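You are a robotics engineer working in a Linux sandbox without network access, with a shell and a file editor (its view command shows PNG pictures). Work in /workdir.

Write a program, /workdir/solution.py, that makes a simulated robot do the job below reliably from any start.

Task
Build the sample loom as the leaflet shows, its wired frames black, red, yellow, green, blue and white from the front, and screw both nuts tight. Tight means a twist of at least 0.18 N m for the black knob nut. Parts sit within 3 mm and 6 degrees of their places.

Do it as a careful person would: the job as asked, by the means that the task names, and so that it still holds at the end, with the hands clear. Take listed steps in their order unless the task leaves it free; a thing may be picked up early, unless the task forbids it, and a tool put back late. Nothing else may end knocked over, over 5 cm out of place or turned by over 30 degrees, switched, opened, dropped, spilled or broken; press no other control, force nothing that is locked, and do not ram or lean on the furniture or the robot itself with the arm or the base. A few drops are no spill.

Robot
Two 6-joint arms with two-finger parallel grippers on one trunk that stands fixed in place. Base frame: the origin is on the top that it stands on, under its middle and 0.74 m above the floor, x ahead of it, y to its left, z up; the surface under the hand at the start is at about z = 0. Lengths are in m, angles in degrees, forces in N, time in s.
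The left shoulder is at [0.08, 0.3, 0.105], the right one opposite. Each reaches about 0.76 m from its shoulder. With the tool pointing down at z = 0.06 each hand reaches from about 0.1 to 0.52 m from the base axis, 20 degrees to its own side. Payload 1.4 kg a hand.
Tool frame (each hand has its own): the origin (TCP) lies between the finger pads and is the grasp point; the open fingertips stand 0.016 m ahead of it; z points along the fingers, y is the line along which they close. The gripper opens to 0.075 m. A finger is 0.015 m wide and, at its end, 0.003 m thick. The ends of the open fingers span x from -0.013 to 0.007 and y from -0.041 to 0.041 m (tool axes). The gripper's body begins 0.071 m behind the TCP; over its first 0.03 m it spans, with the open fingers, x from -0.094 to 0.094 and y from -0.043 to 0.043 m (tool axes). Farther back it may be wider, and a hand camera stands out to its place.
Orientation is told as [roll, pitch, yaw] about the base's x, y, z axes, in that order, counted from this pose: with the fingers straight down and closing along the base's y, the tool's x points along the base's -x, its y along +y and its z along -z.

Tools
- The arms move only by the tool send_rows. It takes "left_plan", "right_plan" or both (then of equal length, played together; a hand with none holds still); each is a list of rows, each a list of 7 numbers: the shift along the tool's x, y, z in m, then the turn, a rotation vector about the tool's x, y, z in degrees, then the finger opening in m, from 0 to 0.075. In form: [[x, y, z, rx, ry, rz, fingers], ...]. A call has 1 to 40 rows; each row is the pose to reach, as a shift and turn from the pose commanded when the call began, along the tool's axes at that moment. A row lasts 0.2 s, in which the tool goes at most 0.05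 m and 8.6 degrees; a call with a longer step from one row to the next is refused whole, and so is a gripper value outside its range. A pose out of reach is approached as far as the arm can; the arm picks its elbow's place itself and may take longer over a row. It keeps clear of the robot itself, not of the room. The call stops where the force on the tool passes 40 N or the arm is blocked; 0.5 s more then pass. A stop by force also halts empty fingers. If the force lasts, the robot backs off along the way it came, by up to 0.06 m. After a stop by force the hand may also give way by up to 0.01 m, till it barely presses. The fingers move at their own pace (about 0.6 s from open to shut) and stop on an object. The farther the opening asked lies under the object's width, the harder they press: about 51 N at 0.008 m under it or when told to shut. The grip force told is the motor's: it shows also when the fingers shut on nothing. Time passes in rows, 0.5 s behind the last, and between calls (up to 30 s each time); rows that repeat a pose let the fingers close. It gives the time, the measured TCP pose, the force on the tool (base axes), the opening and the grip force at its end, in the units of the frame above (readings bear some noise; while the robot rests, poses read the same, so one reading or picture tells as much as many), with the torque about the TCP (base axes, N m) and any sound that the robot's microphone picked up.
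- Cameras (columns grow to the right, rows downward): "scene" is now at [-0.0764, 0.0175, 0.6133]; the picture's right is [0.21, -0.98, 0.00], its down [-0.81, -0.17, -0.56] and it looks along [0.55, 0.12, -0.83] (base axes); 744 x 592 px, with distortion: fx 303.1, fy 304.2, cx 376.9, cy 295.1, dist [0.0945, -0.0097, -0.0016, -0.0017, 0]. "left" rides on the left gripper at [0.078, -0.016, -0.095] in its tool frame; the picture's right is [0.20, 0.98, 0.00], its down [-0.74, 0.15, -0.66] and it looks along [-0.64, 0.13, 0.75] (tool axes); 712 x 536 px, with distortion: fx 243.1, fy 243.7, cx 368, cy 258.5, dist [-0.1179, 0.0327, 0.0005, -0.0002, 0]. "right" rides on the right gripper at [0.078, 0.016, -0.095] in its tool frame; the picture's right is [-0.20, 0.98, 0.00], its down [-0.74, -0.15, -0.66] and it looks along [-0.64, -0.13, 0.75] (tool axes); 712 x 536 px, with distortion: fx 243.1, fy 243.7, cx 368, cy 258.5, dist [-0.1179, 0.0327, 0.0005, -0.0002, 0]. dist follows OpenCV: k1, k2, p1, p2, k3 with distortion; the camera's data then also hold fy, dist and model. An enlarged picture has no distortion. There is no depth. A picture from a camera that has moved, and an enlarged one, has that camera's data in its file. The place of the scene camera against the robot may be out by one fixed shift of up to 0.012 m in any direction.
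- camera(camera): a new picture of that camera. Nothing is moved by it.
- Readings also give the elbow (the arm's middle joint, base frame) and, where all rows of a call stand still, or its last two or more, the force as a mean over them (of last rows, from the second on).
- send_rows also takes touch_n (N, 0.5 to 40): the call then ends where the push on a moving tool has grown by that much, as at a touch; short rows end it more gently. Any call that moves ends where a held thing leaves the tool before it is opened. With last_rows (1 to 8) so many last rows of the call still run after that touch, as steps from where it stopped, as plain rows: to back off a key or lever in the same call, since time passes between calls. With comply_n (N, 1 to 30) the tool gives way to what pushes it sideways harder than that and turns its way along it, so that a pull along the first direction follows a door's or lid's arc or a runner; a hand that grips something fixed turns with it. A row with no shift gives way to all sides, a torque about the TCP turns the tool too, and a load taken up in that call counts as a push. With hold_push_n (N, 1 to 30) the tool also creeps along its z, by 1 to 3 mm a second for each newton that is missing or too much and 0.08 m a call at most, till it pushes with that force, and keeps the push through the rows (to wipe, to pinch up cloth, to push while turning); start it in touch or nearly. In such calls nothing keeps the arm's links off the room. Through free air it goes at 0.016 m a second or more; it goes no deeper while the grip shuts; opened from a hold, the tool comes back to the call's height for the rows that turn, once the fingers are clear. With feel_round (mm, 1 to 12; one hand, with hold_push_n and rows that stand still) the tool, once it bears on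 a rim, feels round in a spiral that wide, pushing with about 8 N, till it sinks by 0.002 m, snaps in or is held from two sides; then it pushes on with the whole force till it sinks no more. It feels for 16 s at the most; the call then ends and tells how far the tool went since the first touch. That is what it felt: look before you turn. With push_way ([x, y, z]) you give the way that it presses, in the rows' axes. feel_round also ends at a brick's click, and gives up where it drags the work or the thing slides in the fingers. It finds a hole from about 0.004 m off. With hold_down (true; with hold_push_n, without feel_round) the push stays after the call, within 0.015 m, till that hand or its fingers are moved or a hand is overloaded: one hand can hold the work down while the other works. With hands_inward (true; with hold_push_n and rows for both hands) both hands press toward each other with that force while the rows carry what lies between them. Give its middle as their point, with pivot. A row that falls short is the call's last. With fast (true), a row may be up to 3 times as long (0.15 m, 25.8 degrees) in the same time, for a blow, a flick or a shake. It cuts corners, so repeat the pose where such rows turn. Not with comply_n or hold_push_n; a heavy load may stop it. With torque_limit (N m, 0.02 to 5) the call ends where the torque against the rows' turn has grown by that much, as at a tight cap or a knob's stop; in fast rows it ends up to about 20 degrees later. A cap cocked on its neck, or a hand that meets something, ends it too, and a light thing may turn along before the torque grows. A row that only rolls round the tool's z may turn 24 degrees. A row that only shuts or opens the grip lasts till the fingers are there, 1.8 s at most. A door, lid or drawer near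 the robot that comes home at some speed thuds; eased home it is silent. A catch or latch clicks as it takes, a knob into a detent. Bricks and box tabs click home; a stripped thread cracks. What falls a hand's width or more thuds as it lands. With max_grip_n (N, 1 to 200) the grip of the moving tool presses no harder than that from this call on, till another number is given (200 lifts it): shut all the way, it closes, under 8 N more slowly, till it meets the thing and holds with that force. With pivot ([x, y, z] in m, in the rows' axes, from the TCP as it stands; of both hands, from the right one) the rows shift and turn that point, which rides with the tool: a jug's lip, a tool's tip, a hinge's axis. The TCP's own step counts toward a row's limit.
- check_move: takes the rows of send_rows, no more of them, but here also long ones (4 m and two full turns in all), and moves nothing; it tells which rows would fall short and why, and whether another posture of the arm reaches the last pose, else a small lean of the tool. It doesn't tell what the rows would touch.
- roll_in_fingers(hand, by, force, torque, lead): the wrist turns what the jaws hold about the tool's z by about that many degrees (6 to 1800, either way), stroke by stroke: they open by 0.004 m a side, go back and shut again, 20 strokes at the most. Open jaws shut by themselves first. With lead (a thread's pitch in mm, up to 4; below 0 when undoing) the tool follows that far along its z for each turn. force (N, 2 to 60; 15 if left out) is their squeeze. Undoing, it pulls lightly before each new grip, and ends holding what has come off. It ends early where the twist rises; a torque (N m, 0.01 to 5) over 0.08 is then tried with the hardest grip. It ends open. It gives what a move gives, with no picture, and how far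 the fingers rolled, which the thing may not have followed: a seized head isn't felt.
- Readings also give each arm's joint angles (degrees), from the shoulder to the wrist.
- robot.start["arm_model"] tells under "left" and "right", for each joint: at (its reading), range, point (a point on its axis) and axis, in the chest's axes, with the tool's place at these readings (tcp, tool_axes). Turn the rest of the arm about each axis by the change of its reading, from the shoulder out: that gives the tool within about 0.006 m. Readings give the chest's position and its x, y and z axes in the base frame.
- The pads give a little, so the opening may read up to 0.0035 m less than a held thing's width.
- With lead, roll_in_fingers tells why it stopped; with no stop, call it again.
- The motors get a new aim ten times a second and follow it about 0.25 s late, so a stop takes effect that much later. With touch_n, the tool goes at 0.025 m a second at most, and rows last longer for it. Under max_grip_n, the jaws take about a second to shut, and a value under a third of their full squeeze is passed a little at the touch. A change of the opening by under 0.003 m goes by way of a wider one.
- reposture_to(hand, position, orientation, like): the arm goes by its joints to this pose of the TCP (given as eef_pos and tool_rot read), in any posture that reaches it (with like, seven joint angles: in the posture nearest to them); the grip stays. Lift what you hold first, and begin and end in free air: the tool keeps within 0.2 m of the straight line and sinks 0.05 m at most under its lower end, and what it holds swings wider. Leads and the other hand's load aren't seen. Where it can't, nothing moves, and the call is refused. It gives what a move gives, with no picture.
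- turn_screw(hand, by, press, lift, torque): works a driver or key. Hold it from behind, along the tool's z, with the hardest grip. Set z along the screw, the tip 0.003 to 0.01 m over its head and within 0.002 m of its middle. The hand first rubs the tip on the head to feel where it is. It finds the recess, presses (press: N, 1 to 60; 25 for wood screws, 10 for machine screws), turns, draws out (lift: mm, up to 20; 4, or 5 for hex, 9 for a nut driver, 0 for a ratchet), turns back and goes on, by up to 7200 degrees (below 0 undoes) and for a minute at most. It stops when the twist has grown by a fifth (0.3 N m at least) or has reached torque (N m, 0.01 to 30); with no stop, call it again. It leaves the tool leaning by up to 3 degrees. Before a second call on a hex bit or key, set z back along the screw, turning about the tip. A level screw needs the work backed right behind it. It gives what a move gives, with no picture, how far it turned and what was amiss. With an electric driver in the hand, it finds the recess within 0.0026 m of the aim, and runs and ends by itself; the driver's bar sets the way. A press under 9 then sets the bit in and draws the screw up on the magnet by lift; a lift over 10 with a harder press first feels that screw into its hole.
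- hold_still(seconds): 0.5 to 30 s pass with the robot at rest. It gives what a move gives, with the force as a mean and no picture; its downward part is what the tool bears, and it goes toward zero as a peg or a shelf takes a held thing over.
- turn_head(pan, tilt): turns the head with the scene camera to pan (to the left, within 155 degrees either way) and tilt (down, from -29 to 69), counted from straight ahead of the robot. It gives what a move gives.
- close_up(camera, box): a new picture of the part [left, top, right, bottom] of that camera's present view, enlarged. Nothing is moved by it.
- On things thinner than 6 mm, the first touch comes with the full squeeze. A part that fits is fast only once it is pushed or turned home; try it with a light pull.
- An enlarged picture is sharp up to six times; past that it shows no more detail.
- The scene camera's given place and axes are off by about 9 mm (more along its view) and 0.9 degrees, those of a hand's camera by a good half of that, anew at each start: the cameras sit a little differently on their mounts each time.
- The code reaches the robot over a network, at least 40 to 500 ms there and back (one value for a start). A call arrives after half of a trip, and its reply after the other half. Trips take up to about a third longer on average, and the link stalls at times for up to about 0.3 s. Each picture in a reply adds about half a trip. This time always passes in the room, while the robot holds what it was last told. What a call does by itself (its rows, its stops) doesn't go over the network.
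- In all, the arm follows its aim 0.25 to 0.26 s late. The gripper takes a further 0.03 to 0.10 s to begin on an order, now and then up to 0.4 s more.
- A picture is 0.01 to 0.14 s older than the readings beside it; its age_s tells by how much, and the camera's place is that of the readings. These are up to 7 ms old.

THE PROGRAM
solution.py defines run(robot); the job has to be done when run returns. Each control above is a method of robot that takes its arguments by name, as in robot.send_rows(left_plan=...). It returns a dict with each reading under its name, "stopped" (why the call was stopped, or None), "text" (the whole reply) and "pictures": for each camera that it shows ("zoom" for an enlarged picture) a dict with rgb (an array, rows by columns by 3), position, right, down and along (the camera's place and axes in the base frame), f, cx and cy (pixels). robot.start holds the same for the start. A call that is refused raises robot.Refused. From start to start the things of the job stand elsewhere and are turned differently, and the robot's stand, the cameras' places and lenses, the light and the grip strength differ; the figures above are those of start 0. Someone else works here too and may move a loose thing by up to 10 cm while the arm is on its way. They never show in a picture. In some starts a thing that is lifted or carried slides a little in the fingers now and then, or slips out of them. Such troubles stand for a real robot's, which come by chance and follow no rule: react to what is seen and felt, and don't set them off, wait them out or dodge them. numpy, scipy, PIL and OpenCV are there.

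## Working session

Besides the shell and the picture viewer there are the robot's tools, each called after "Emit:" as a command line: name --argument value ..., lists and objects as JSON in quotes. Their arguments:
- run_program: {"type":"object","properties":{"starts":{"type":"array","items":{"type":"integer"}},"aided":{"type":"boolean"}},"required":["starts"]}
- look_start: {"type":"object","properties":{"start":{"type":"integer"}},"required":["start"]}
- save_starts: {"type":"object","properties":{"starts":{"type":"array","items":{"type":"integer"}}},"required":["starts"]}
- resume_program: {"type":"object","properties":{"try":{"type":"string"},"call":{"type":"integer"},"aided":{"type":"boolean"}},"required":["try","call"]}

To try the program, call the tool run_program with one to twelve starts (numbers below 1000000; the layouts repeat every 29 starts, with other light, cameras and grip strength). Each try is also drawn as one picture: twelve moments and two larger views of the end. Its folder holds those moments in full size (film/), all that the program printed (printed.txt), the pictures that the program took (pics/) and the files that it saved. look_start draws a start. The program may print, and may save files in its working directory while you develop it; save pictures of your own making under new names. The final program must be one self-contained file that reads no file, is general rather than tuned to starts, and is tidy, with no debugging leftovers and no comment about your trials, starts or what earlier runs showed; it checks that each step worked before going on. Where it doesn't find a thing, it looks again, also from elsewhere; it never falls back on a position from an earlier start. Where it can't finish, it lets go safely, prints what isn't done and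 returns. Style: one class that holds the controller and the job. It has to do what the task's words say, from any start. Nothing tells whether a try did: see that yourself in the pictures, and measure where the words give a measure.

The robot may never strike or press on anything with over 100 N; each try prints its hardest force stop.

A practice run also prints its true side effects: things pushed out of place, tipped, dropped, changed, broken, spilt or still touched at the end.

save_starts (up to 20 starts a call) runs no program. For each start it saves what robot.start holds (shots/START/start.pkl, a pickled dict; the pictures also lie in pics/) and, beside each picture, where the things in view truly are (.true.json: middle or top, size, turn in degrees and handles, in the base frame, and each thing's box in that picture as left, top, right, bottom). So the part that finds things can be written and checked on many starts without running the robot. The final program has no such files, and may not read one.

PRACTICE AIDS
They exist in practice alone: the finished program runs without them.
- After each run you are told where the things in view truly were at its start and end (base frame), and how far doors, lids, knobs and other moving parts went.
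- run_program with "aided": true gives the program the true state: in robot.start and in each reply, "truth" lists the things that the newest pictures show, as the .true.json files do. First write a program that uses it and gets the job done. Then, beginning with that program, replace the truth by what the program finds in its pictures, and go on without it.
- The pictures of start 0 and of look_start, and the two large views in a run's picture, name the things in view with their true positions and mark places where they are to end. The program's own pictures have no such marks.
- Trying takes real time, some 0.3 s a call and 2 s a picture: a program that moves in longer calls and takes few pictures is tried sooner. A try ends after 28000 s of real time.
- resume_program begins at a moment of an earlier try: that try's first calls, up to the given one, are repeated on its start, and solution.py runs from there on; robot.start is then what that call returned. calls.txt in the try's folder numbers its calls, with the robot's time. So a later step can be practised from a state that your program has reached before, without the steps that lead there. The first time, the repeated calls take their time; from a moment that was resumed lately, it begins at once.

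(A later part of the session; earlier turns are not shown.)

```bash
cd /workdir; cat dev/ev.sh dev/lg.sh; cat dev/dw.py; for s in 54 55 57; do echo == $s; dev/ev.sh 029 $s 170 40; done
```

```text
#!/bin/bash
# events of a run
for d in /workdir/runs/$1_start${2:-*}; do echo "== $(basename $d)"; grep -E 'SETBACK|STOP|Error|Setback:|Missing|DROP|TRACED|RESCUE|SETDOWN|MARK (end|fail)' $d/printed.txt | grep -v -E '^[a-z]*: |SETBACK.*slipped' | sed -E 's/F \[.*\] w/w/; s/^ *([0-9]+) +[0-9.]+/\1/; s/([0-9])\.[0-9]{2}( |\])/&/g; s/([0-9]{2})\.[0-9]*/\1/g; s/ +/ /g; s/ grip .* w / w /' | cut -c1-${3:-130} | tail -${4:-60}; done
#!/bin/bash
# log between two calls: RUN FROM TO [pattern to drop]
sed 's/  ("[a-z]* joints allow.*//' /workdir/runs/$1/printed.txt | grep -v '^\s*$' | awk -v a=${2:-0} -v b=${3:-99999} '$1+0>=a && $1+0<=b' | grep -v -E "${4:-behind|send_rows [a-z]* 1  F}" | cut -c1-${5:-160}
"""development wrapper: logs, overlays, state"""
import sys; sys.path.insert(0,'/workdir/dev')
from dv import *
import io, traceback, glob
DUMP=True
class Counted:
    def __init__(s,robot,n=0): s.r,s.n,s.start,s.Refused,s.truth=robot,n,robot.start,robot.Refused,None
    def __getattr__(s,name):
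        f=getattr(s.r,name)
        def g(**k):
            s.n+=1
            r=f(**k)
            if r.get('truth'): s.truth=r['truth']
            return r
        return g
class P(pickle.Pickler):
    def __init__(s,f,b): super().__init__(f); s.keys={id(v):k for k,v in b.kit.items()}; s.b=b; s.l={id(v.image) for v in b.lenses.values()}|{id(v.blurred) for v in b.lenses.values()}
    def persistent_id(s,o):
        if id(o) in s.keys: return ('kit',s.keys[id(o)])
        if o is s.b.kit: return ('allkit',0)
        if o is s.b.robot: return ('none',0)
        if id(o) in s.l: return ('none',0)
_KIT=None
class UP(pickle.Unpickler):
    def persistent_load(s,p):
        global _KIT
        if _KIT is None: _KIT=make_kit()
        return _KIT[p[1]] if p[0]=='kit' else _KIT if p[0]=='allkit' else None
def dump(b,extra,path):
    with open(path,'wb') as f: P(f,b).dump((b,extra))
def load(path):
    with open(path,'rb') as f: b,e=UP(f).load()
    for x in b.things+b.lost: x.fallen=getattr(x,'fallen',False)
    if isinstance(e,dict) and 'shot' in e: e['shot'].image=e['shot'].image.astype('f4')
    return b,e
def f6(v): return '['+' '.join('%.1f'%x for x in v[:3]*1000)+' | '+' '.join('%.2f'%x for x in v[3:]/DEG)+']'
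class Dev(LoomBuilder):
    def log(s,*a): print('%4d %6.1f'%(s.robot.n,s.reply.get('t',0)),*a,flush=True)
    def call(s,control,**k):
        r=super().call(control,**k)
        s.reply=r={a:v for a,v in r.items() if a not in('pictures','truth')}
        h=k.get('hand') or ('left' if 'left_plan' in k else 'right')
        arm=s.arms[h=='right']
        rows=k.get(h+'_plan')
        s.log('   .',control,h,len(rows) if rows else '', {a:v for a,v in k.items() if a not in('left_plan','right_plan','hand','position','orientation','like')} or '','F',r[h+'_wrist_force'],'M',r[h+'_ft_torque'],'w',r[h+'_grip_width'],r[h+'_gripper_force'],'STOP '+str(r['stopped']) if r['stopped'] else '',*[(a,v) for a,v in r.items() if a not in s.usual and 'mean' not in a and 'allow' not in a and a not in('text','stopped')])
        return r
    def send(s,arm,poses,**k):
        ok=super().send(arm,poses,**k)
        s.log('      behind',joint_angles(arm.hand,arm.aim)-arm.read)
        return ok
    def see(s,shot,targets,enough=0.3,doubt=None):
        names='+'.join(t.name for t in targets); s.seen=getattr(s,'seen',0)+1
        tag='%04d_%d_%s_%s'%(s.robot.n,s.seen%10,shot.camera.name,names)
        if DUMP and isinstance(s.robot,Counted):
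            os.makedirs('dbg',exist_ok=True)
            sh=SimpleNamespace(**vars(shot)); sh.image=shot.image.astype('u1'); sh.blurred={}
            dump(s,dict(shot=sh,targets=targets,enough=enough,doubt=doubt),'dbg/'+tag+'.pkl')
        before=[inverse(place_of(shot.camera))@place_of(t) for t in targets]; res={}
        real=lib.fit
        def spy(*a,**k): r=real(*a,**k); res.setdefault('all',[]).append(r); return r
        lib.fit=spy; t0=time.process_time()
        try: ok=super().see(shot,targets,enough,doubt)
        finally: lib.fit=real
        r=res['all'][0]; wide='' if len(res['all'])<2 or res['all'][1] is None else 'wide %.2f'%res['all'][1].score
        s.log('  see',shot.camera.name,names,'OK' if ok else 'FAIL',None if r is None else 'score %.2f sup %.2f n %d'%(r.score,r.support,r.count),wide,f6(gap(before[0],inverse(place_of(shot.camera))@place_of(targets[0]))),'cpu %.1f'%(time.process_time()-t0))
        return ok
    def find(s,body,views,any_turn=False):
        ok=super().find(body,views,any_turn)
        s.log('  find',body.name,ok,body.T[:3,3]*1000 if ok else '', '%.1f'%heading(body.T) if ok else '')
        return ok
    def pick(s,job):
        s.log('PICK',job.part.name,job.arm.hand,'cost %.1f'%job.cost,'RESCUE' if job.seat is None else '','grip',job.grip[:3,3]*1000,job.grip[:3,2],job.grip[:3,1],'w %.0f'%(job.width*1000),'lift',job.lift[:3,3]*1000)
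        return super().pick(job)
    def watch(s,job):
        r=super().watch(job)
        T=place_of(job.part)@job.turn
        s.log(' at',f6(gap(s.seat_of(job),T)),'+-',f6(s.doubt(job.part,s.base,T)),'in hand',f6(gap(job.grip,inverse(job.part.T))))
        return r
    def settle(s,arm,goal,focus,tolerance):
        super().settle(arm,goal,focus,tolerance)
        s.log('  settled',f6(gap(goal,arm.tool.T@focus)))
    def fit_part(s,name,seat):
        i=[k for k,(n,T) in enumerate(STEPS) if n==name and np.allclose(T,seat)][0]; s.count=getattr(s,'count',0)+1
        s.mark('s%d_%d'%(i,s.count),i)
        try: return super().fit_part(name,seat)
        except Setback as e: s.log('SETBACK',name,e); raise
    def track_down(s,part,centre):
        s.log('TRACK',part.name,centre*1000); real,realfit=lib.trace,lib.fit_to_all; res=[]
        def spy(shots,part,centre,fx,rng):
            if isinstance(s.robot,Counted): dump_shots(s,shots,part,centre,'%04d_%s'%(s.robot.n,part.name))
            return real(shots,part,centre,fx,rng)
        def spy2(*a): r=realfit(*a); res.append(r[0]); return r
        lib.trace,lib.fit_to_all=spy,spy2; t0=time.process_time()
        try: super().track_down(part,centre)
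        finally: lib.trace,lib.fit_to_all=real,realfit
        s.log('TRACED',part.name,among(part,s.things),part.T[:3,3]*1000,'up',part.T[2,:3],np.sort(res)[::-1][:4],'cpu %.0f'%(time.process_time()-t0))
    def set_down(s,job):
        super().set_down(job); s.log('SETDOWN',job.part.name,job.part.T[:3,3]*1000,'up',job.part.T[2,:3],'yaw %.0f'%heading(job.part.T))
    def twist(s,job):
        r=super().twist(job); s.log('  twist %.2f'%r); return r
    def recover(s):
        try: return super().recover()
        except Setback as e: s.log('SETBACK in recover',e); raise
    def look_at(s,arm,part,doubt=None):
        r=super().look_at(arm,part,doubt)
        if part.parent is s.base: s.log(' lies',part.name,f6(gap(pose(),part.T)))
        return r
    def mark(s,label,extra=None):
        s.log('MARK',label)
        if isinstance(s.robot,Counted): dump(s,dict(n=s.robot.n,extra=extra),'state_%s.pkl'%label)
def begin(robot,resume=None):
    if resume:
        b,e=load(resume); b.robot=Counted(robot,e['n']); b.sense({a:v for a,v in robot.start.items() if a not in('pictures','truth')})
        return b,e['extra']
    c=Counted(robot); b=Dev(c); b.usual=set(robot.start); b.reply={a:v for a,v in b.reply.items() if a not in('pictures','truth')}
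    return b,None
def dump_shots(b,shots,part,centre,tag):
    os.makedirs('drops',exist_ok=True); out=[]
    for shot in shots:
        sh=SimpleNamespace(**vars(shot)); sh.image=shot.image.astype('u1'); sh.blurred={}; out.append(sh)
    dump(b,dict(shots=out,part=part,centre=centre,truth=getattr(b.robot,'truth',None),n=getattr(b.robot,'n',0)),'drops/%s.pkl'%tag)
class Dropper(Dev):
    """lets go of the load part of the way along its carry, to practise the recovery"""
    drop=None
    def follow(s,arm,path,free=True):
        if s.drop is not None and arm.load is not None and (len(path)>10 or s.drop<0):
            k=max(1,int(len(path)*abs(s.drop))); s.drop=None
            super().follow(arm,path[:k],free); s.log('DROP',arm.load.name,k,len(path),place_of(arm.load)[:3,3]*1000)
            s.set_fingers(arm,arm.width+0.025); s.set_fingers(arm,0)
            raise Setback('it slipped out of the fingers')
        return super().follow(arm,path,free)
== 54
== 029_start54
89 DROP side 12 32 [437 233 172]
112 TRACED side True [423 222 11] up [0.04 0.97 0.24] [0.86 0.86 0.86 0.86] cpu 64
112 PICK side left cost 2.2 RESCUE w 39 lift [ 0. 0. 30]
138 SETDOWN side [366 47 15] up [-0. -0. 1.] yaw -10
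275 DROP bar 34 34 [477 44 100]
300 TRACED bar True [478 42 77 ] up [0.14 0.13 0.98] [0.69 0.69 0.68 0.68] cpu 21
393 DROP white 4 25 [ 383 -200 58]
417 TRACED white True [ 385 -199 19 ] up [-0.29 -0. 0.96] [0.68 0.64 0.64 0.37] cpu 27
477 DROP blue 9 21 [ 420 -154 207]
480 SETBACK in recover the way is out of reach
500 TRACED blue True [ 451 -150 24] up [-0.98 -0.2 0. ] [0.79 0.78 0.75 0.67] cpu 23
500 PICK blue right cost 6.7 RESCUE w 22 lift [-7.26 7.26 28]
526 SETDOWN blue [ 323 -307 5. ] up [-1. 0. 0.] yaw -137
587 DROP green 16 21 [430 -46 178]
612 TRACED green True [438 -63 72] up [0.47 0.88 0.01] [0.67 0.61 0.38 0.26] cpu 25
612 PICK green right cost 2.1 RESCUE w 6 lift [ 7.26 -7.26 28]
633 SETDOWN green [168 -23 0. ] up [0. 0. 1.] yaw -153
742 DROP red 18 28 [393 -35 189]
767 TRACED red True [ 454 -126 29] up [ 0.98 0.18 -0.11] [0.73 0.73 0.73 0.66] cpu 31
767 PICK red right cost 1.8 RESCUE w 22 lift [ 0. 0. 30]
787 SETDOWN red [ 230 -131 0. ] up [0. 0. 1.] yaw -90
1282 MARK end
== 55
== 029_start55
846 SETBACK rail it is not between the fingers
869 TRACED rail True [133 -60 21] up [-1. 0. 0.] [0.59 0.58 0.58 0.31] cpu 16
869 PICK rail right cost 4.3 RESCUE w 12 lift [ 0. 0. 30]
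894 SETDOWN rail [ 292 -285 20 ] up [-1. 0. 0.] yaw 32
894 PICK rail right cost 4.3 RESCUE w 12 lift [ 0. 0. 30]
916 SETDOWN rail [126 49 20 ] up [-1. 0. 0.] yaw 164
916 PICK rail right cost 4.3 RESCUE w 12 lift [ 0. 0. 30]
949 TRACED rail True [122 47 20] up [-1. -0. 0.01] [0.61 0.6 0.6 0.32] cpu 13
949 PICK rail left cost 4.3 RESCUE w 12 lift [ 0. 0. 30]
971 SETDOWN rail [145 30 20 ] up [-1. 0. 0.] yaw -27
971 PICK rail left cost 4.3 RESCUE w 12 lift [ 0. 0. 30]
991 SETDOWN rail [173 -63 20 ] up [-1. 0. 0.] yaw 36
991 PICK rail left cost 4.4 RESCUE w 12 lift [ 0. 0. 30]
1012 . send_rows left 15 w 0.0 36 STOP stopped in row 11 (left hand): the held thing left the tool; the commanded pose is now the measured one ('stops so far', '1, the ha
1037 TRACED rail True [171 -30 20] up [ 1. -0. 0.] [0.54 0.53 0.3 0.29] cpu 12
1037 PICK rail right cost 4.2 RESCUE w 12 lift [ 0. 0. 30]
1059 SETDOWN rail [ 340 -309 20 ] up [1. 0. 0.] yaw -153
1059 PICK rail right cost 4.5 RESCUE w 12 lift [ 0. 0. 30]
1081 SETDOWN rail [ 359 -441 20 ] up [1. 0. 0.] yaw -152
1081 PICK rail right cost 4.5 RESCUE w 12 lift [ 0. 0. 30]
1103 SETDOWN rail [ 209 -513 20 ] up [1. 0. 0.] yaw 147
1103 PICK rail right cost 4.5 RESCUE w 12 lift [ 0. 0. 30]
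1125 SETDOWN rail [ 188 -601 20 ] up [1. 0. 0.] yaw 118
1125 PICK rail right cost 4.4 RESCUE w 12 lift [ 0. 0. 30]
1148 SETDOWN rail [ 317 -358 20 ] up [1. 0. 0.] yaw 174
1148 PICK rail right cost 4.2 RESCUE w 12 lift [ 0. 0. 30]
1170 SETDOWN rail [ 419 -425 20 ] up [1. 0. 0.] yaw 154
1170 SETBACK rail no grip reaches both the part and its place
1170 PICK rail right cost 4.3 RESCUE w 12 lift [ 0. 0. 30]
1191 SETDOWN rail [ 223 -515 20 ] up [1. 0. 0.] yaw 164
1191 PICK rail right cost 4.4 RESCUE w 12 lift [ 0. 0. 30]
1210 SETDOWN rail [ 216 -529 20 ] up [1. 0. 0.] yaw 143
1210 PICK rail right cost 4.4 RESCUE w 12 lift [ 0. 0. 30]
1233 SETDOWN rail [ 200 -579 20 ] up [1. 0. 0.] yaw -178
1233 PICK rail right cost 4.4 RESCUE w 12 lift [ 0. 0. 30]
1246 . send_rows right 9 w 0.0 34 STOP stopped in row 9 (right hand): the held thing left the tool; the commanded pose is now the measured one ('stops so far', '1, the ha
1265 TRACED rail True [ 183 -646 8.71] up [ 0.01 -0.01 1. ] [0.63 0.63 0.63 0.63] cpu 14
1321 DROP nut 32 32 [380 -63 176]
1346 TRACED nut True [379 -62 160] up [0. 0.01 1. ] [0.63 0.63 0.63 0.63] cpu 56
1713 MARK end
== 57
== 029_start57
108 DROP warp 25 25 [434 146 110]
132 TRACED warp True [437 148 50] up [-0.2 0. 0.98] [0.63 0.62 0.62 0.57] cpu 17
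602 DROP nut 28 28 [356 44 177 ]
627 TRACED nut True [356 47 160] up [0.02 0. 1. ] [0.65 0.65 0.65 0.65] cpu 58
965 MARK end
```

```bash
cd /workdir; dev/lg.sh 029_start55 815 850 'behind' 200 | head -90; grep -n -i -E "moved|someone" runs/029_start55/printed.txt | head; ls runs/029_start55
```

```text
 815 1711.4    . send_rows left 7  F [0.7, -0.2, -0.8] M [0.01, 0.0, 0.0] w 0.0283 0.1  ('stops so far', '1, the hardest at 40 N')
 815 1711.4 SETDOWN rail [197.14 -20.02  20.  ] up [-1.  0.  0.] yaw -8
 815 1711.4 PICK rail left cost 4.3 RESCUE grip [-19.4   4.9  -0. ] [ 0.71 -0.7   0.  ] [-0.  0.  1.] w 12 lift [ 0.  0. 30.]
 816 1716.1    . send_rows left 11  F [0.4, -0.4, -0.6] M [0.02, -0.05, 0.04] w 0.0363 0.0  ('stops so far', '1, the hardest at 40 N')
 817 1717.2    . reposture_to left   F [1.1, -1.0, -0.2] M [0.01, 0.02, 0.02] w 0.0363 0.0  ('stops so far', '1, the hardest at 40 N')
 818 1717.2   see left rail OK score 0.48 sup 0.48 n 210 wide 0.50 [-0.4 -3.4 2.7 | 0.49 0.65 -1.28] cpu 0.7
 819 1719.5    . send_rows left 1  F [0.2, -0.1, -0.2] M [0.03, 0.0, -0.02] w 0.0363 0.0  ('stops so far', '1, the hardest at 40 N')
 819 1719.5   settled [-1.6 1.3 0.3 | -0.31 -1.11 0.29]
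 820 1721.6    . send_rows left 6  F [0.5, -0.7, 0.4] M [0.02, 0.01, 0.03] w 0.0363 0.0  ('stops so far', '1, the hardest at 40 N')
 821 1721.6   see left rail OK score 0.50 sup 0.51 n 182 wide 0.51 [-1.5 -3.0 -0.4 | -0.21 0.26 0.67] cpu 0.4
 822 1723.7    . send_rows left 1  F [-0.4, 0.5, -0.9] M [0.0, 0.01, -0.05] w 0.0363 0.1  ('stops so far', '1, the hardest at 40 N')
 823 1724.8    . send_rows left 1  F [0.2, -0.4, -0.3] M [0.03, 0.01, 0.01] w 0.0363 0.0  ('stops so far', '1, the hardest at 40 N')
 823 1724.8   settled [-0.9 -0.3 -0.1 | -0.02 -0.05 0.09]
 824 1726.0    . send_rows left 1 {'max_grip_n': 200} F [0.0, 0.4, 0.3] M [0.01, 0.02, 0.02] w 0.0113 49.7  ('stops so far', '1, the hardest at 40 N')
 825 1728.4    . send_rows left 7  F [0.4, 0.8, -1.1] M [0.0, -0.04, 0.0] w 0.0113 50.2  ('stops so far', '1, the hardest at 40 N')
 826 1728.4   see left rail OK score 0.54 sup 0.54 n 178  [0.1 -0.3 0.2 | 0.17 0.02 0.15] cpu 0.2
 827 1733.2    . send_rows left 13  F [1.5, -1.8, -1.1] M [0.01, 0.01, -0.05] w 0.0111 49.9  ('stops so far', '1, the hardest at 40 N')
 828 1734.3    . reposture_to left   F [-0.2, -0.5, -0.1] M [0.02, 0.02, -0.02] w 0.0111 50.2  ('stops so far', '1, the hardest at 40 N')
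 829 1734.3   see left rail OK score 0.37 sup 0.39 n 179 wide 0.53 [4.3 -0.2 -0.1 | 0.19 0.54 -0.32] cpu 0.5
 830 1734.3   see left base+side+side OK score 0.44 sup 0.45 n 422 wide 0.46 [-0.7 -1.0 2.3 | 0.03 -0.33 0.07] cpu 0.8
 830 1734.3   see left rail OK score 0.53 sup 0.53 n 191  [0.1 0.0 0.1 | -0.04 0.06 0.03] cpu 0.0
 831 1734.3   see scene base+side+side FAIL None  [0.0 0.0 0.0 | 0.00 0.00 0.00] cpu 0.0
 831 1734.3   see scene rail OK score 0.36 sup 0.46 n 188  [0.2 2.6 -1.7 | -0.05 -0.62 0.33] cpu 0.1
 832 1738.4    . send_rows left 1  F [0.3, 0.3, 1.1] M [0.04, -0.02, -0.03] w 0.0111 50.4  ('stops so far', '1, the hardest at 40 N')
 833 1739.5    . send_rows left 1  F [-0.1, -0.2, 0.0] M [0.08, 0.02, 0.01] w 0.0111 50.0  ('stops so far', '1, the hardest at 40 N')
 834 1740.5    . send_rows left 1  F [1.0, 0.3, -0.1] M [0.04, 0.0, -0.02] w 0.0111 49.9  ('stops so far', '1, the hardest at 40 N')
 835 1741.6    . send_rows left 1  F [0.4, 0.0, -1.6] M [0.07, 0.0, -0.01] w 0.0111 50.5  ('stops so far', '1, the hardest at 40 N')
 835 1741.6   settled [0.9 -1.4 -0.1 | 0.05 -0.20 0.57]
 836 1744.1    . send_rows left 8  F [-0.8, 2.0, 3.7] M [0.25, 0.08, -0.02] w 0.0111 49.8  ('stops so far', '1, the hardest at 40 N')
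 837 1745.3    . send_rows left 1  F [-0.6, 0.5, 1.1] M [0.04, 0.0, 0.02] w 0.0281 0.0  ('stops so far', '1, the hardest at 40 N')
 838 1747.2    . send_rows left 5  F [0.8, -1.4, -1.2] M [-0.05, -0.01, -0.03] w 0.0281 0.0  ('stops so far', '1, the hardest at 40 N')
 838 1747.2 SETDOWN rail [133.56 -56.86  20.  ] up [-1.  0.  0.] yaw 11
 838 1747.2 PICK rail left cost 4.4 RESCUE grip [-18.66   5.74  -0.  ] [ 0.61 -0.79  0.  ] [-0.  0.  1.] w 12 lift [ 0.  0. 30.]
 839 1751.6    . send_rows left 9  F [0.4, 0.4, 0.3] M [0.0, 0.0, 0.0] w 0.0361 0.1  ('stops so far', '1, the hardest at 40 N')
 840 1752.7    . reposture_to left   F [0.5, 0.0, 0.8] M [0.04, 0.01, -0.02] w 0.0361 0.1  ('stops so far', '1, the hardest at 40 N')
 841 1752.7   see left rail OK score 0.31 sup 0.31 n 205 wide 0.43 [-24.0 -1.9 0.6 | -3.76 -3.76 1.23] cpu 0.6
 842 1755.7    . send_rows left 4  F [-0.1, 1.2, -1.5] M [-0.03, 0.0, -0.05] w 0.0361 0.0  ('stops so far', '1, the hardest at 40 N')
 843 1756.8    . send_rows left 1  F [0.4, 0.9, -0.1] M [0.0, 0.02, 0.01] w 0.0361 0.0  ('stops so far', '1, the hardest at 40 N')
 844 1757.9    . send_rows left 1  F [0.5, 0.9, 0.1] M [0.01, 0.01, 0.03] w 0.0361 0.0  ('stops so far', '1, the hardest at 40 N')
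 844 1757.9   settled [1.0 -0.3 -0.0 | -0.28 -0.14 0.53]
 845 1759.7    . send_rows left 5  F [0.1, 0.1, 0.9] M [0.02, 0.04, 0.0] w 0.0361 0.0  ('stops so far', '1, the hardest at 40 N')
 846 1759.7   see left rail FAIL score 0.19 sup 0.21 n 181 wide 0.32 [0.0 0.0 0.0 | 0.00 0.00 0.00] cpu 0.5
 846 1759.7 SETBACK rail it is not between the fingers
 847 1762.0    . send_rows left 1 {'max_grip_n': 200} F [-0.4, 1.0, -0.2] M [-0.01, 0.01, -0.02] w 0.0361 0.0  ('stops so far', '1, the hardest at 40 N')
 848 1763.8    . send_rows left 5  F [0.1, 0.2, -0.3] M [-0.01, 0.02, -0.03] w 0.0361 0.1  ('stops so far', '1, the hardest at 40 N')
 848 1763.8 MARK s12_20
 848 1763.8 TRACK rail [134.48 -58.54  43.45]
 849 1772.9    . send_rows left 40  F [0.7, -0.4, -0.2] M [-0.03, -0.03, -0.02] w 0.0361 0.0  ('stops so far', '1, the hardest at 40 N')
 850 1777.0    . send_rows left 16  F [0.9, -1.7, -1.4] M [0.04, 0.02, -0.04] w 0.0361 0.0  ('stops so far', '1, the hardest at 40 N')
calls.txt
dbg
drops
film
film.png
pics
printed.txt
solution.py
state_end.pkl
state_s0_1.pkl
state_s0_2.pkl
state_s10_16.pkl
state_s11_17.pkl
state_s12_18.pkl
state_s12_19.pkl
state_s12_20.pkl
state_s12_21.pkl
state_s12_22.pkl
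state_s12_23.pkl
state_s12_24.pkl
state_s13_25.pkl
state_s13_26.pkl
state_s14_27.pkl
state_s1_3.pkl
state_s2_4.pkl
state_s3_5.pkl
state_s3_6.pkl
state_s4_7.pkl
state_s5_8.pkl
state_s6_10.pkl
state_s6_11.pkl
state_s6_9.pkl
state_s7_12.pkl
state_s8_13.pkl
state_s9_14.pkl
state_s9_15.pkl
```

```bash
cd /workdir; dev/ev.sh 029 55 150 200 | head -42; dev/lg.sh 029_start55 690 760 'behind|see|settled' 150 | sed "s/('stops so far.*//" | head -70
```

```text
== 029_start55
32 . send_rows left 31 w 0.0 39 STOP stopped in row 11 (left hand): the held thing left the tool; the commanded pose is now the measured one ('stopped
52 TRACED side True [388 338 -0.78] up [-0. 0. 1.] [0.63 0.63 0.63 0.63] cpu 53
165 . send_rows left 25 w 0.0 33 STOP stopped in row 10 (left hand): the held thing left the tool; the commanded pose is now the measured one ('stoppe
190 TRACED cloth True [ 130 -117 16] up [0. 0.01 1. ] [0.51 0.51 0.51 0.51] cpu 10
312 DROP white 8 29 [ 416 -177 181]
335 TRACED white True [ 304 -147 60] up [-0.81 -0.32 -0.49] [0.72 0.63 0.34 0.29] cpu 24
335 PICK white right cost 4.8 RESCUE w 22 lift [ 0. 0. 30]
353 . send_rows right 1 w 0.0377 0.0 STOP stopped in row 1 (right hand): the force on the tool passed its limit at 40 N (the readings are from after t
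356 SETDOWN white [131 -68 5. ] up [-1. 0. 0.] yaw 31
356 PICK white left cost 3.3 RESCUE w 22 lift [ 0. 0. 30]
377 SETBACK white the hand was stopped
387 SETDOWN white [124 36 0. ] up [0. 0. 1.] yaw -121
565 DROP yellow 35 35 [371 36 143]
590 TRACED yellow True [371 36 45] up [0. 0. 1.] [0.63 0.62 0.62 0.58] cpu 31
726 DROP rail 21 32 [412 93 217]
750 TRACED rail True [443 160 63] up [-0.76 -0.42 0.5 ] [0.66 0.66 0.66 0.65] cpu 19
750 PICK rail left cost 4.5 RESCUE w 12 lift [ 0. 0. 30]
775 SETDOWN rail [265 257 20 ] up [-1. 0. 0.] yaw 116
775 PICK rail left cost 4.4 RESCUE w 12 lift [ 0. 0. 30]
794 SETDOWN rail [ 192 -159 20 ] up [-1. 0. 0.] yaw 23
794 PICK rail left cost 4.2 RESCUE w 12 lift [ 0. 0. 30]
815 SETDOWN rail [197 -20 20 ] up [-1. 0. 0.] yaw -8
815 PICK rail left cost 4.3 RESCUE w 12 lift [ 0. 0. 30]
838 SETDOWN rail [133 -56 20 ] up [-1. 0. 0.] yaw 11
838 PICK rail left cost 4.4 RESCUE w 12 lift [ 0. 0. 30]
846 SETBACK rail it is not between the fingers
869 TRACED rail True [133 -60 21] up [-1. 0. 0.] [0.59 0.58 0.58 0.31] cpu 16
869 PICK rail right cost 4.3 RESCUE w 12 lift [ 0. 0. 30]
894 SETDOWN rail [ 292 -285 20 ] up [-1. 0. 0.] yaw 32
894 PICK rail right cost 4.3 RESCUE w 12 lift [ 0. 0. 30]
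916 SETDOWN rail [126 49 20 ] up [-1. 0. 0.] yaw 164
916 PICK rail right cost 4.3 RESCUE w 12 lift [ 0. 0. 30]
949 TRACED rail True [122 47 20] up [-1. -0. 0.01] [0.61 0.6 0.6 0.32] cpu 13
949 PICK rail left cost 4.3 RESCUE w 12 lift [ 0. 0. 30]
971 SETDOWN rail [145 30 20 ] up [-1. 0. 0.] yaw -27
971 PICK rail left cost 4.3 RESCUE w 12 lift [ 0. 0. 30]
991 SETDOWN rail [173 -63 20 ] up [-1. 0. 0.] yaw 36
991 PICK rail left cost 4.4 RESCUE w 12 lift [ 0. 0. 30]
1012 . send_rows left 15 w 0.0 36 STOP stopped in row 11 (left hand): the held thing left the tool; the commanded pose is now the measured one ('stops
1037 TRACED rail True [171 -30 20] up [ 1. -0. 0.] [0.54 0.53 0.3 0.29] cpu 12
1037 PICK rail right cost 4.2 RESCUE w 12 lift [ 0. 0. 30]
 690 1442.4  at [-5.4 0.1 96.4 | 0.01 0.36 0.58] +- [0.1 0.1 0.1 | 0.05 0.09 0.07] in hand [-0.2 -0.1 0.6 | -0.09 0.65 -0.01]
 691 1446.8    . send_rows right 1  F [-0.3, 1.5, 0.8] M [0.0, 0.04, 0.01] w 0.0211 49.9  
 692 1447.9    . send_rows right 1  F [0.5, 2.8, 0.7] M [-0.02, 0.02, 0.02] w 0.0211 50.3  
 693 1449.0    . send_rows right 1  F [-0.1, 0.8, -0.3] M [-0.02, -0.03, -0.02] w 0.0211 50.5  
 695 1449.0  at [-1.2 3.0 94.5 | 3.83 0.37 0.20] +- [0.1 0.1 0.1 | 0.05 0.09 0.06] in hand [-0.2 -0.0 0.7 | -0.05 0.63 0.04]
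 696 1451.9    . send_rows right 1  F [0.4, 0.9, 0.3] M [-0.03, 0.05, 0.0] w 0.0211 50.2  
 697 1455.0    . send_rows right 11  F [0.1, 1.9, 0.3] M [-0.04, 0.03, -0.02] w 0.0211 50.2  
 698 1456.8    . send_rows right 5  F [-0.4, -1.9, -1.6] M [0.0, 0.05, -0.01] w 0.0211 50.2  
 700 1456.8  at [-1.6 -0.7 69.3 | -0.35 0.18 0.18] +- [0.1 0.1 0.1 | 0.05 0.09 0.07] in hand [-0.3 -0.1 0.7 | -0.10 0.72 0.00]
 701 1460.8    . send_rows right 5  F [0.2, 2.5, 0.6] M [0.01, 0.02, 0.0] w 0.0211 50.0  
 702 1462.7    . send_rows right 5  F [0.6, -0.9, -0.1] M [0.0, 0.04, 0.0] w 0.0211 50.2  
 703 1464.6    . send_rows right 5  F [-1.1, 1.0, -0.4] M [-0.04, -0.01, -0.01] w 0.0211 49.9  
 704 1466.8    . send_rows right 5  F [1.3, 1.6, 0.5] M [0.01, 0.03, -0.07] w 0.0211 49.6  
 705 1468.7    . send_rows right 5  F [-0.4, -1.6, 1.5] M [-0.1, -0.01, -0.19] w 0.0211 50.2  
 707 1468.7  at [-0.1 -0.3 0.4 | 0.02 0.06 0.14] +- [0.1 0.1 0.1 | 0.07 0.14 0.11] in hand [0.1 -0.0 0.4 | -0.12 0.31 0.01]
 708 1472.0    . send_rows right 1  F [-0.6, 0.0, 0.2] M [0.0, -0.01, -0.02] w 0.038 0.1  
 709 1474.1    . send_rows right 6  F [0.9, -1.2, -1.2] M [0.02, -0.09, 0.01] w 0.038 0.0  
 711 1474.1  lies black [-41.3 -0.5 46.1 | -0.07 -0.47 0.15]
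 711 1474.1 MARK s12_18
 711 1474.1 PICK rail left cost 0.9  grip [ 0.    6.36 12.13] [-0.   -0.71 -0.71] [ 1. -0.  0.] w 40 lift [ 0.  0. 30.]
 712 1485.5    . send_rows right 40  F [0.5, 0.8, -0.8] M [-0.03, -0.03, -0.08] w 0.038 0.1  
 713 1488.1    . send_rows right 9  F [0.6, -0.4, 0.3] M [-0.03, 0.02, -0.01] w 0.038 0.1  
 714 1489.2    . reposture_to right   F [0.2, -1.0, 1.5] M [0.01, 0.0, -0.04] w 0.038 0.0  
 715 1498.2    . send_rows left 40  F [0.7, 0.6, 0.2] M [0.0, 0.0, 0.02] w 0.064 0.0  
 716 1499.7    . send_rows left 3  F [0.6, 0.2, 0.6] M [0.0, 0.01, -0.03] w 0.064 0.0  
 717 1500.8    . reposture_to left   F [1.0, -0.8, -0.1] M [0.0, 0.05, -0.05] w 0.064 0.1  
 719 1502.6    . send_rows left 1  F [-0.1, 0.0, 0.2] M [0.04, 0.04, -0.02] w 0.064 0.1  
 720 1504.5    . send_rows left 5  F [-0.5, 0.0, 1.6] M [0.0, 0.01, 0.01] w 0.064 0.1  
 722 1506.4    . send_rows left 1  F [0.7, -0.5, -0.7] M [-0.03, 0.03, 0.02] w 0.064 0.1  
 723 1508.2    . send_rows left 1 {'max_grip_n': 200} F [-0.1, 0.1, 2.8] M [-0.03, 0.12, -0.02] w 0.039 50.3  
 724 1510.5    . send_rows left 7  F [-0.1, -0.5, -2.1] M [-0.03, -0.05, 0.02] w 0.039 50.0  
 726 1517.5    . send_rows left 22  F [-1.1, 0.9, -2.0] M [0.0, -0.02, 0.05] w 0.039 50.3  
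 726 1517.5 DROP rail 21 32 [412.49  93.64 217.03]
 727 1518.8    . send_rows left 1  F [-0.4, 0.2, -1.7] M [0.01, -0.01, 0.01] w 0.064 0.0  
 728 1520.2    . send_rows left 1  F [-0.2, 0.9, -0.4] M [0.06, 0.0, 0.02] w 0.0 36.5  
 728 1520.2 SETBACK rail it slipped out of the fingers
 729 1521.7    . send_rows left 1 {'max_grip_n': 200} F [0.4, 0.1, 0.0] M [-0.03, -0.04, 0.01] w 0.0517 0.0  
 730 1523.8    . send_rows left 6  F [-0.7, -0.2, -1.0] M [-0.04, -0.05, 0.02] w 0.0517 0.1  
 730 1523.8 MARK s12_19
 730 1523.8 TRACK rail [413.46  92.01 220.91]
 731 1532.6    . send_rows left 38  F [1.5, -1.0, -1.3] M [0.01, 0.02, 0.01] w 0.0517 0.0  
 732 1533.7    . reposture_to left   F [1.0, -1.3, -1.5] M [0.02, -0.01, -0.03] w 0.0517 0.0  
 734 1542.3    . send_rows right 34  F [1.4, -0.1, 0.6] M [-0.01, 0.03, 0.03] w 0.075 0.0  
 735 1544.3    . send_rows right 6  F [0.6, 0.5, 0.4] M [0.0, 0.03, 0.0] w 0.075 0.0  
 736 1545.5    . reposture_to right   F [0.4, 0.1, 1.6] M [-0.01, -0.01, -0.02] w 0.075 0.1  
 737 1545.5   find stand False  
 738 1554.3    . send_rows right 34  F [0.4, -2.3, 2.0] M [0.05, 0.04, 0.03] w 0.075 0.1  
 739 1556.3    . send_rows right 6  F [-0.9, -2.7, 1.7] M [-0.02, -0.04, 0.03] w 0.075 0.1  
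 740 1557.4    . reposture_to right   F [-0.5, -1.1, 0.4] M [0.03, -0.02, 0.02] w 0.075 0.0  
 741 1565.2    . send_rows left 33  F [0.5, 0.5, -0.4] M [0.0, 0.0, 0.04] w 0.0747 0.1  
 742 1567.5    . send_rows left 7  F [1.4, 0.0, 1.3] M [-0.01, -0.01, -0.02] w 0.0747 0.0  
 743 1568.6    . reposture_to left   F [2.2, -0.2, 0.8] M [0.01, 0.06, 0.07] w 0.0747 0.0  
 744 1568.6   find stand False  
 745 1572.5    . send_rows left 9  F [-3.2, 0.2, -1.2] M [0.01, 0.01, 0.0] w 0.0747 0.1  
 746 1573.5    . reposture_to left   F [-2.0, 0.1, -0.6] M [0.0, -0.05, 0.0] w 0.0747 0.1  
 747 1573.5   find stand False  
 748 1580.5    . send_rows left 25  F [0.3, -0.2, 1.5] M [-0.04, 0.04, -0.05] w 0.0747 0.0  
 749 1581.5    . reposture_to left   F [0.9, -0.2, 0.6] M [0.03, 0.0, 0.04] w 0.0747 0.1  
 750 1581.5   find stand False  
 750 1581.5 TRACED rail True [443.37 160.56  63.91] up [-0.76 -0.42  0.5 ] [0.66 0.66 0.66 0.65] cpu 19
 750 1581.5 PICK rail left cost 4.5 RESCUE grip [-20.84  31.87  -0.  ] [ 0.94 -0.35  0.  ] [-0.  0.  1.] w 12 lift [ 0.  0. 30.]
 751 1604.1    . send_rows left 15  F [-0.1, 0.1, 0.4] M [0.0, 0.07, -0.03] w 0.0357 0.2  
 752 1605.2    . reposture_to left   F [0.0, -0.8, 1.5] M [-0.01, 0.01, -0.01] w 0.0357 0.1  
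 754 1609.7    . send_rows left 14  F [0.1, -0.1, 0.8] M [0.02, -0.01, 0.02] w 0.0357 0.0  
 756 1611.7    . send_rows left 1  F [-0.4, -0.5, -0.3] M [0.0, -0.06, 0.0] w 0.0357 0.0  
 757 1612.8    . send_rows left 1  F [-0.5, -0.1, 0.5] M [0.0, 0.02, 0.04] w 0.0357 0.0  
 758 1613.8    . send_rows left 1  F [0.3, 0.2, -0.1] M [0.02, 0.03, -0.01] w 0.0357 0.0  
 759 1614.9    . send_rows left 1  F [-0.7, 0.3, 0.7] M [0.01, 0.02, 0.03] w 0.0357 0.1  
 760 1616.0    . send_rows left 1  F [2.2, 0.3, 0.5] M [0.02, 0.04, 0.0] w 0.0357 0.0  
```

```bash
cd /workdir; dev/lg.sh 029_start49 500 560 'behind' 175 | sed "s/('stops so far.*//" | grep -v -E 'find stand|reposture' | head -80; cat dev/show.py; ls runs/029_start49/dbg | sed -n '/^05[2-5]/p' | tr '\n' ' '
```

```text
 500  722.3    . send_rows right 1  F [0.7, 0.9, 0.6] M [-0.01, 0.01, 0.03] w 0.0 39.4 
 500  722.3 SETBACK black it slipped out of the fingers
 501  723.3    . send_rows right 1 {'max_grip_n': 200} F [0.1, 0.9, -0.9] M [0.02, 0.0, -0.03] w 0.0338 0.0 
 502  725.2    . send_rows right 6  F [-0.2, -2.0, -2.9] M [0.0, 0.0, 0.03] w 0.0338 0.0 
 502  725.2 MARK s11_14
 502  725.2 TRACK black [322.1   38.13 145.8 ]
 503  733.9    . send_rows right 40  F [0.9, -1.7, 2.6] M [-0.01, -0.01, -0.04] w 0.0338 0.0 
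 504  735.6    . send_rows right 5  F [-0.2, -3.7, 2.6] M [0.02, -0.01, 0.01] w 0.0338 0.0 
 506  736.4   see scene base+rack+side+side+stand OK score 0.63 sup 0.64 n 2218  [0.1 0.1 0.2 | 0.00 -0.02 0.01] cpu 0.3
 507  745.0    . send_rows right 37  F [1.3, -0.2, 1.6] M [0.03, -0.02, -0.02] w 0.0749 0.0 
 508  747.0    . send_rows right 7  F [-1.1, -0.4, -1.0] M [0.04, 0.02, -0.01] w 0.0749 0.0 
 510  747.9   see right base+rack+side+side+stand OK score 0.64 sup 0.65 n 1525  [-0.4 -0.2 -1.2 | -0.07 0.20 0.10] cpu 0.5
 511  756.2    . send_rows right 35  F [-1.2, 0.7, -1.8] M [-0.05, 0.04, 0.0] w 0.0749 0.0 
 512  758.4    . send_rows right 8  F [0.8, 0.4, -0.8] M [-0.02, 0.06, -0.02] w 0.0749 0.0 
 514  766.6    . send_rows left 33  F [0.9, -0.4, 2.0] M [0.01, 0.01, 0.01] w 0.0749 0.0 
 515  769.3    . send_rows left 10  F [0.2, -0.6, 2.0] M [0.01, -0.02, -0.01] w 0.0749 0.0 
 517  770.1   see left base+rack+side+side+stand OK score 0.62 sup 0.63 n 1452  [-1.2 0.5 -2.1 | -0.03 0.41 -0.05] cpu 0.4
 518  773.2    . send_rows left 9  F [-2.5, -0.5, -0.8] M [-0.01, 0.02, 0.02] w 0.0749 0.1 
 520  774.0   see left base+rack+side+side+stand OK score 0.62 sup 0.63 n 1413  [-0.8 1.3 -2.1 | 0.34 0.24 -0.13] cpu 0.4
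 521  779.8    . send_rows left 23  F [0.7, -0.5, 0.5] M [-0.02, 0.02, -0.04] w 0.0749 0.0 
 523  780.7   see left base+rack+side+side+stand OK score 0.49 sup 0.53 n 1567  [0.8 -1.4 0.2 | -0.67 0.11 0.02] cpu 0.4
 523  780.7 TRACED black True [322.42  35.89  88.1 ] up [0.07 0.1  0.99] [0.62 0.62 0.57 0.57] cpu 28
 523  780.7 PICK black left cost 1.1  grip [-6.36  0.   80.63] [ 0.71  0.   -0.71] [0. 1. 0.] w 22 lift [ 0.  0. 60.]
 524  809.6    . send_rows left 11  F [-1.1, 1.0, 0.5] M [0.0, 0.05, -0.01] w 0.0461 0.1 
 526  810.5   see left black OK score 0.61 sup 0.61 n 622  [1.5 0.5 0.2 | -0.17 -0.30 0.39] cpu 0.7
 526  810.5   settled [-1.0 -1.5 -0.2 | -0.27 0.59 -0.36]
 527  813.1    . send_rows left 6  F [0.5, -1.9, 0.8] M [-0.01, 0.02, -0.03] w 0.0461 0.1 
 528  813.1   see left black OK score 0.62 sup 0.62 n 623  [-0.1 0.1 0.1 | 0.00 0.07 -0.06] cpu 0.2
 529  814.3    . send_rows left 1  F [1.1, -0.2, 0.9] M [0.02, 0.04, 0.0] w 0.0461 0.1 
 530  815.2    . send_rows left 1  F [0.4, 0.3, 0.3] M [-0.01, -0.04, 0.0] w 0.0461 0.0 
 531  816.0    . send_rows left 1  F [0.6, -0.4, -0.3] M [-0.04, -0.02, 0.02] w 0.0461 0.0 
 532  816.8    . send_rows left 1  F [0.6, 0.3, -1.2] M [-0.03, -0.02, 0.04] w 0.0461 0.1 
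 533  817.6    . send_rows left 1  F [-0.1, 0.2, 0.3] M [0.02, -0.01, -0.01] w 0.0461 0.1 
 534  818.5    . send_rows left 1  F [0.8, -0.3, 0.6] M [0.01, 0.01, -0.02] w 0.0461 0.1 
 535  819.3    . send_rows left 1  F [-0.2, -0.8, -0.4] M [-0.04, 0.02, -0.01] w 0.0461 0.0 
 535  819.3   settled [1.1 0.1 0.9 | -0.01 -0.11 0.30]
 536  820.8    . send_rows left 1 {'max_grip_n': 200} F [0.4, -1.0, -0.7] M [-0.04, 0.0, -0.01] w 0.0209 55.4 
 537  823.6    . send_rows left 11  F [-0.2, 1.3, -6.8] M [0.18, -0.21, 0.14] w 0.0209 55.2 
 538  823.6   see left black OK score 0.60 sup 0.60 n 617  [0.6 0.1 -0.4 | -0.05 -0.62 -0.11] cpu 0.4
 539  826.7    . send_rows left 9  F [-0.4, -2.0, -1.9] M [0.18, -0.27, 0.04] w 0.0209 55.4 
 541  827.6   see left black OK score 0.56 sup 0.58 n 616  [2.9 0.5 -0.0 | 0.31 -2.25 0.63] cpu 0.1
 542  827.6   see left base+side+side FAIL score 0.39 sup 0.43 n 772 wide 0.37 [0.0 0.0 0.0 | 0.00 0.00 0.00] cpu 2.2
 542  827.6   see left black OK score 0.58 sup 0.59 n 617  [0.0 0.3 0.0 | 0.20 -0.08 0.37] cpu 0.2
 543  827.6   see scene base+side+side OK score 0.42 sup 0.45 n 908 wide 0.41 [0.4 -0.0 -0.1 | -0.01 0.01 -0.02] cpu 1.4
 543  827.6   see scene black OK score 0.54 sup 0.55 n 437  [-1.7 -1.4 -0.5 | 0.18 0.33 -0.50] cpu 0.1
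 543  827.6  at [-1.1 2.1 85.1 | 2.98 -0.47 0.02] +- [0.3 0.1 0.3 | 0.12 0.10 0.12] in hand [-2.4 0.0 0.0 | 0.58 2.80 0.17]
 544  833.5    . send_rows left 3  F [0.1, -1.0, -2.8] M [0.22, -0.22, 0.07] w 0.0209 55.3 
 545  834.7    . send_rows left 3  F [0.0, 0.1, -5.9] M [0.21, -0.2, 0.08] w 0.0209 54.9 
 546  835.5    . send_rows left 1  F [1.0, 0.5, -3.6] M [0.27, -0.21, 0.05] w 0.0209 54.9 
 547  836.4    . send_rows left 1  F [0.3, 0.0, -5.6] M [0.3, -0.17, 0.09] w 0.0209 55.3 
 548  837.2    . send_rows left 1  F [0.9, 2.0, -6.0] M [0.28, -0.23, 0.09] w 0.0209 54.7 
 549  838.0    . send_rows left 1  F [0.4, -1.8, -4.2] M [0.28, -0.16, 0.08] w 0.0209 55.4 
 550  838.9    . send_rows left 1  F [0.1, 0.2, -5.0] M [0.29, -0.17, 0.09] w 0.0209 54.9 
 550  838.9   settled [-4.6 8.4 -4.5 | 1.86 1.19 0.05]
 551  838.9   see left base+side+side FAIL score 0.25 sup 0.31 n 842 wide 0.26 [0.0 0.0 0.0 | 0.00 0.00 0.00] cpu 1.4
 551  838.9   see left black OK score 0.57 sup 0.59 n 613  [2.0 0.3 -0.1 | 0.15 -1.45 0.45] cpu 0.1
 552  838.9   see scene base+side+side FAIL score 0.25 sup 0.26 n 927 wide 0.25 [0.0 0.0 0.0 | 0.00 0.00 0.00] cpu 1.3
 552  838.9   see scene black OK score 0.55 sup 0.55 n 503  [0.2 1.0 0.3 | 0.46 -0.29 -0.08] cpu 0.1
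 552  838.9 SETBACK black the base is not where it was
 553  843.4    . send_rows left 3  F [0.3, 0.6, -5.0] M [0.17, -0.25, 0.09] w 0.0209 54.3 
 553  843.4 MARK s11_15
 554  852.1    . send_rows left 40  F [0.9, -2.4, -2.7] M [0.01, -0.01, -0.03] w 0.0212 55.6 
 555  854.2    . send_rows left 7  F [0.7, -2.4, -2.2] M [0.03, 0.04, -0.01] w 0.0212 55.4 
 559  855.0   find base False  
 559  855.0   find base False  
 560  869.8    . send_rows left 40  F [0.8, 0.5, 0.4] M [0.0, 0.0, 0.02] w 0.0212 54.7  ('left hand out of reach, approached as far as the arm can', 'row 25 (row 25: joint 4 a
"""show.py RUN pattern... : overlays after refit; pattern = call number[_target substring]"""
import sys; sys.path.insert(0,'/workdir/dev')
from dw import *
run=sys.argv[1]; ims=[]
for p in sys.argv[2:]:
    n,_,t=p.partition('_')
    fs=[f for f in sorted(glob.glob(f'/workdir/runs/{run}/dbg/{int(n):04d}_*.pkl')) if f.endswith(t+'.pkl')]
    b,e=load(fs[-1]); b.rng=np.random.default_rng(0)
    ok=LoomBuilder.see(b,e['shot'],e['targets'],e['enough'],e.get('doubt'))
    print(fs[-1].split('/')[-1],ok)
    im=draw(e['shot'],e['targets'],b.scenery()); ims.append(cv2.resize(im,(712,536)) if im.shape[1]!=712 else im)
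mont(ims,2 if len(ims)<=4 else 3,f=1 if len(ims)<=4 else 0.8)
0520_5_left_base+rack+side+side+stand.pkl 0523_6_left_base+rack+side+side+stand.pkl 0526_7_left_black.pkl 0528_8_left_black.pkl 0538_9_left_black.pkl 0541_0_left_black.pkl 0542_1_left_base+side+side.pkl 0542_2_left_black.pkl 0543_3_scene_base+side+side.pkl 0543_4_scene_black.pkl 0551_5_left_base+side+side.pkl 0551_6_left_black.pkl 0552_7_scene_base+side+side.pkl 0552_8_scene_black.pkl 
```

```bash
cd /workdir; python3 dev/show.py 029_start49 528_black 538_black 543_side 552_side
```

```text
0528_8_left_black.pkl True
0538_9_left_black.pkl True
0543_3_scene_base+side+side.pkl True
0552_7_scene_base+side+side.pkl False
```

View /workdir/dev/a.png

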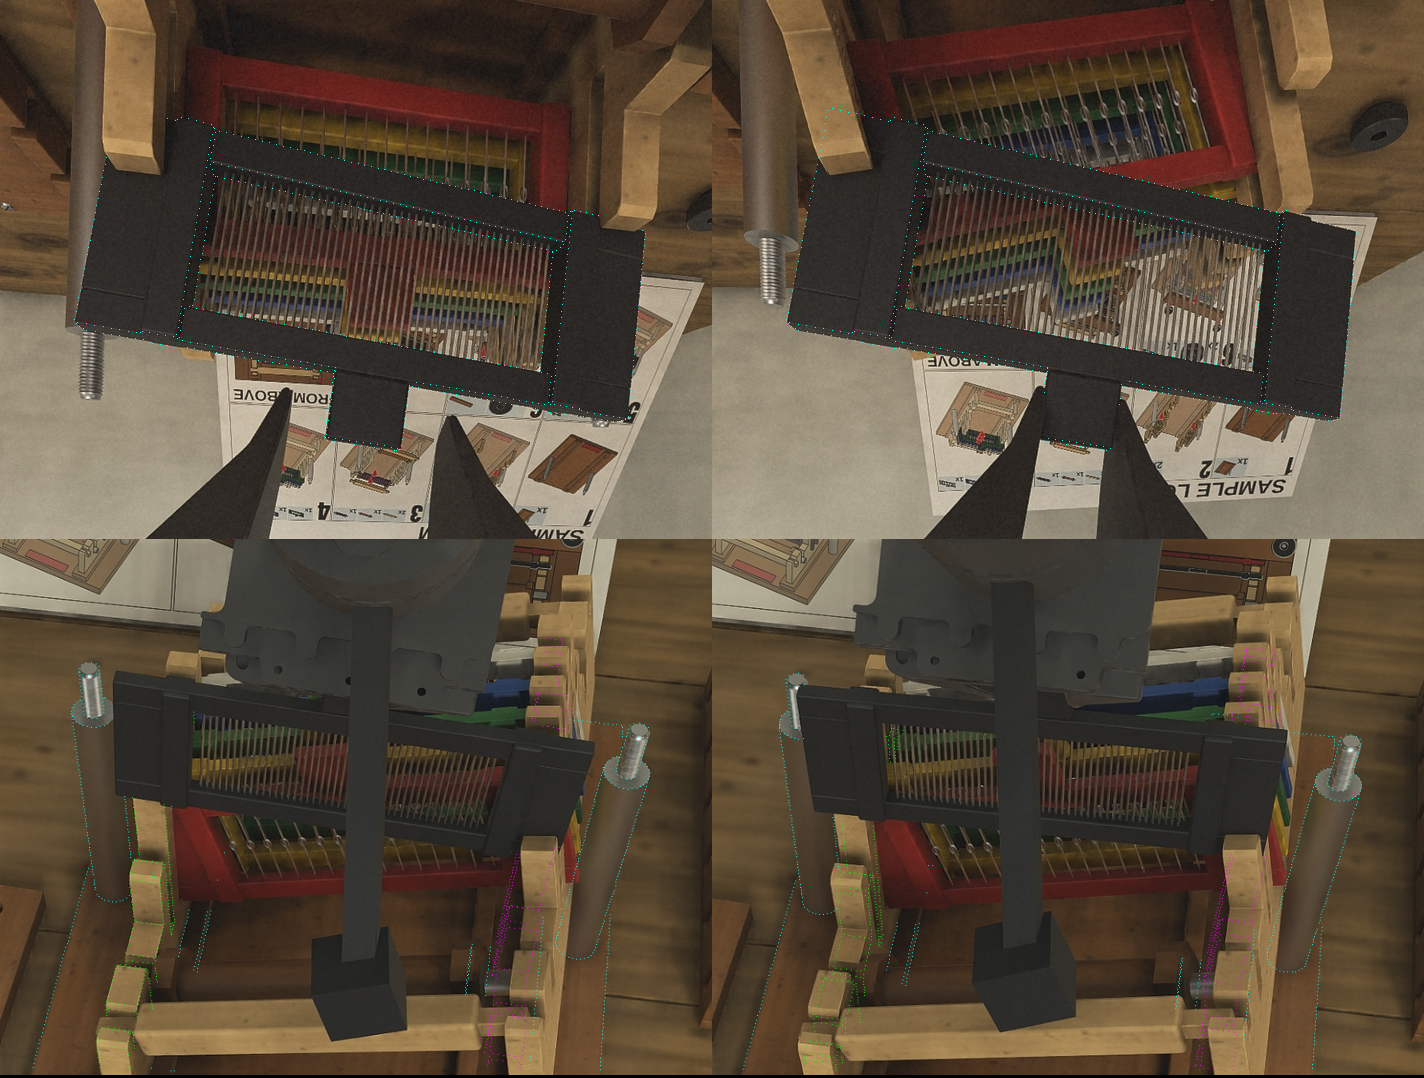

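```bash
cd /workdir; grep -H "held thing left" runs/0[12]*/printed.txt | sed -E 's/runs\///; s/\/printed.txt:/ /; s/F \[.*\] w/w/; s/\(left hand\).*|\(right hand\).*//' | awk '{$1=$1};1' | cut -c1-140 | head -50; grep -l "slipped" runs/027*/printed.txt | head
```

```text
019_start14 92 159.1 . send_rows left 36 w 0.0 40.6 STOP stopped in row 13
019_start7 26 85.1 . send_rows left 34 w 0.0 42.2 STOP stopped in row 2
023_start62 698 1009.2 . send_rows left 7 w 0.0 39.0 STOP stopped in row 7
023_start62 718 1047.4 . send_rows left 37 w 0.0 37.1 STOP stopped in row 10
023_start7 145 272.6 . send_rows right 26 w 0.0 41.1 STOP stopped in row 11
024_start93 111 232.3 . send_rows left 24 w 0.0 45.5 STOP stopped in row 14
024_start97 68 141.5 . send_rows left 33 w 0.0 37.8 STOP stopped in row 33
024_start98 391 589.9 . send_rows right 30 w 0.0 36.5 STOP stopped in row 17
026_start138 73 169.1 . reposture_to left w 0.0 38.2 STOP stopped
028_start18 484 1085.6 . send_rows left 6 w 0.0 42.2 STOP stopped in row 6
028_start18 582 1322.3 . send_rows right 36 w 0.0 41.2 STOP stopped in row 13
028_start20 124 261.1 . send_rows left 35 w 0.0 42.3 STOP stopped in row 10
029_start49 630 1117.2 . send_rows left 40 w 0.0 42.1 STOP stopped in row 18
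029_start55 32 104.9 . send_rows left 31 w 0.0 39.4 STOP stopped in row 11
029_start55 165 389.8 . send_rows left 25 w 0.0 33.4 STOP stopped in row 10
029_start55 1012 2127.6 . send_rows left 15 w 0.0 36.2 STOP stopped in row 11
029_start55 1246 2535.9 . send_rows right 9 w 0.0 34.8 STOP stopped in row 9
runs/027_start19/printed.txt
```

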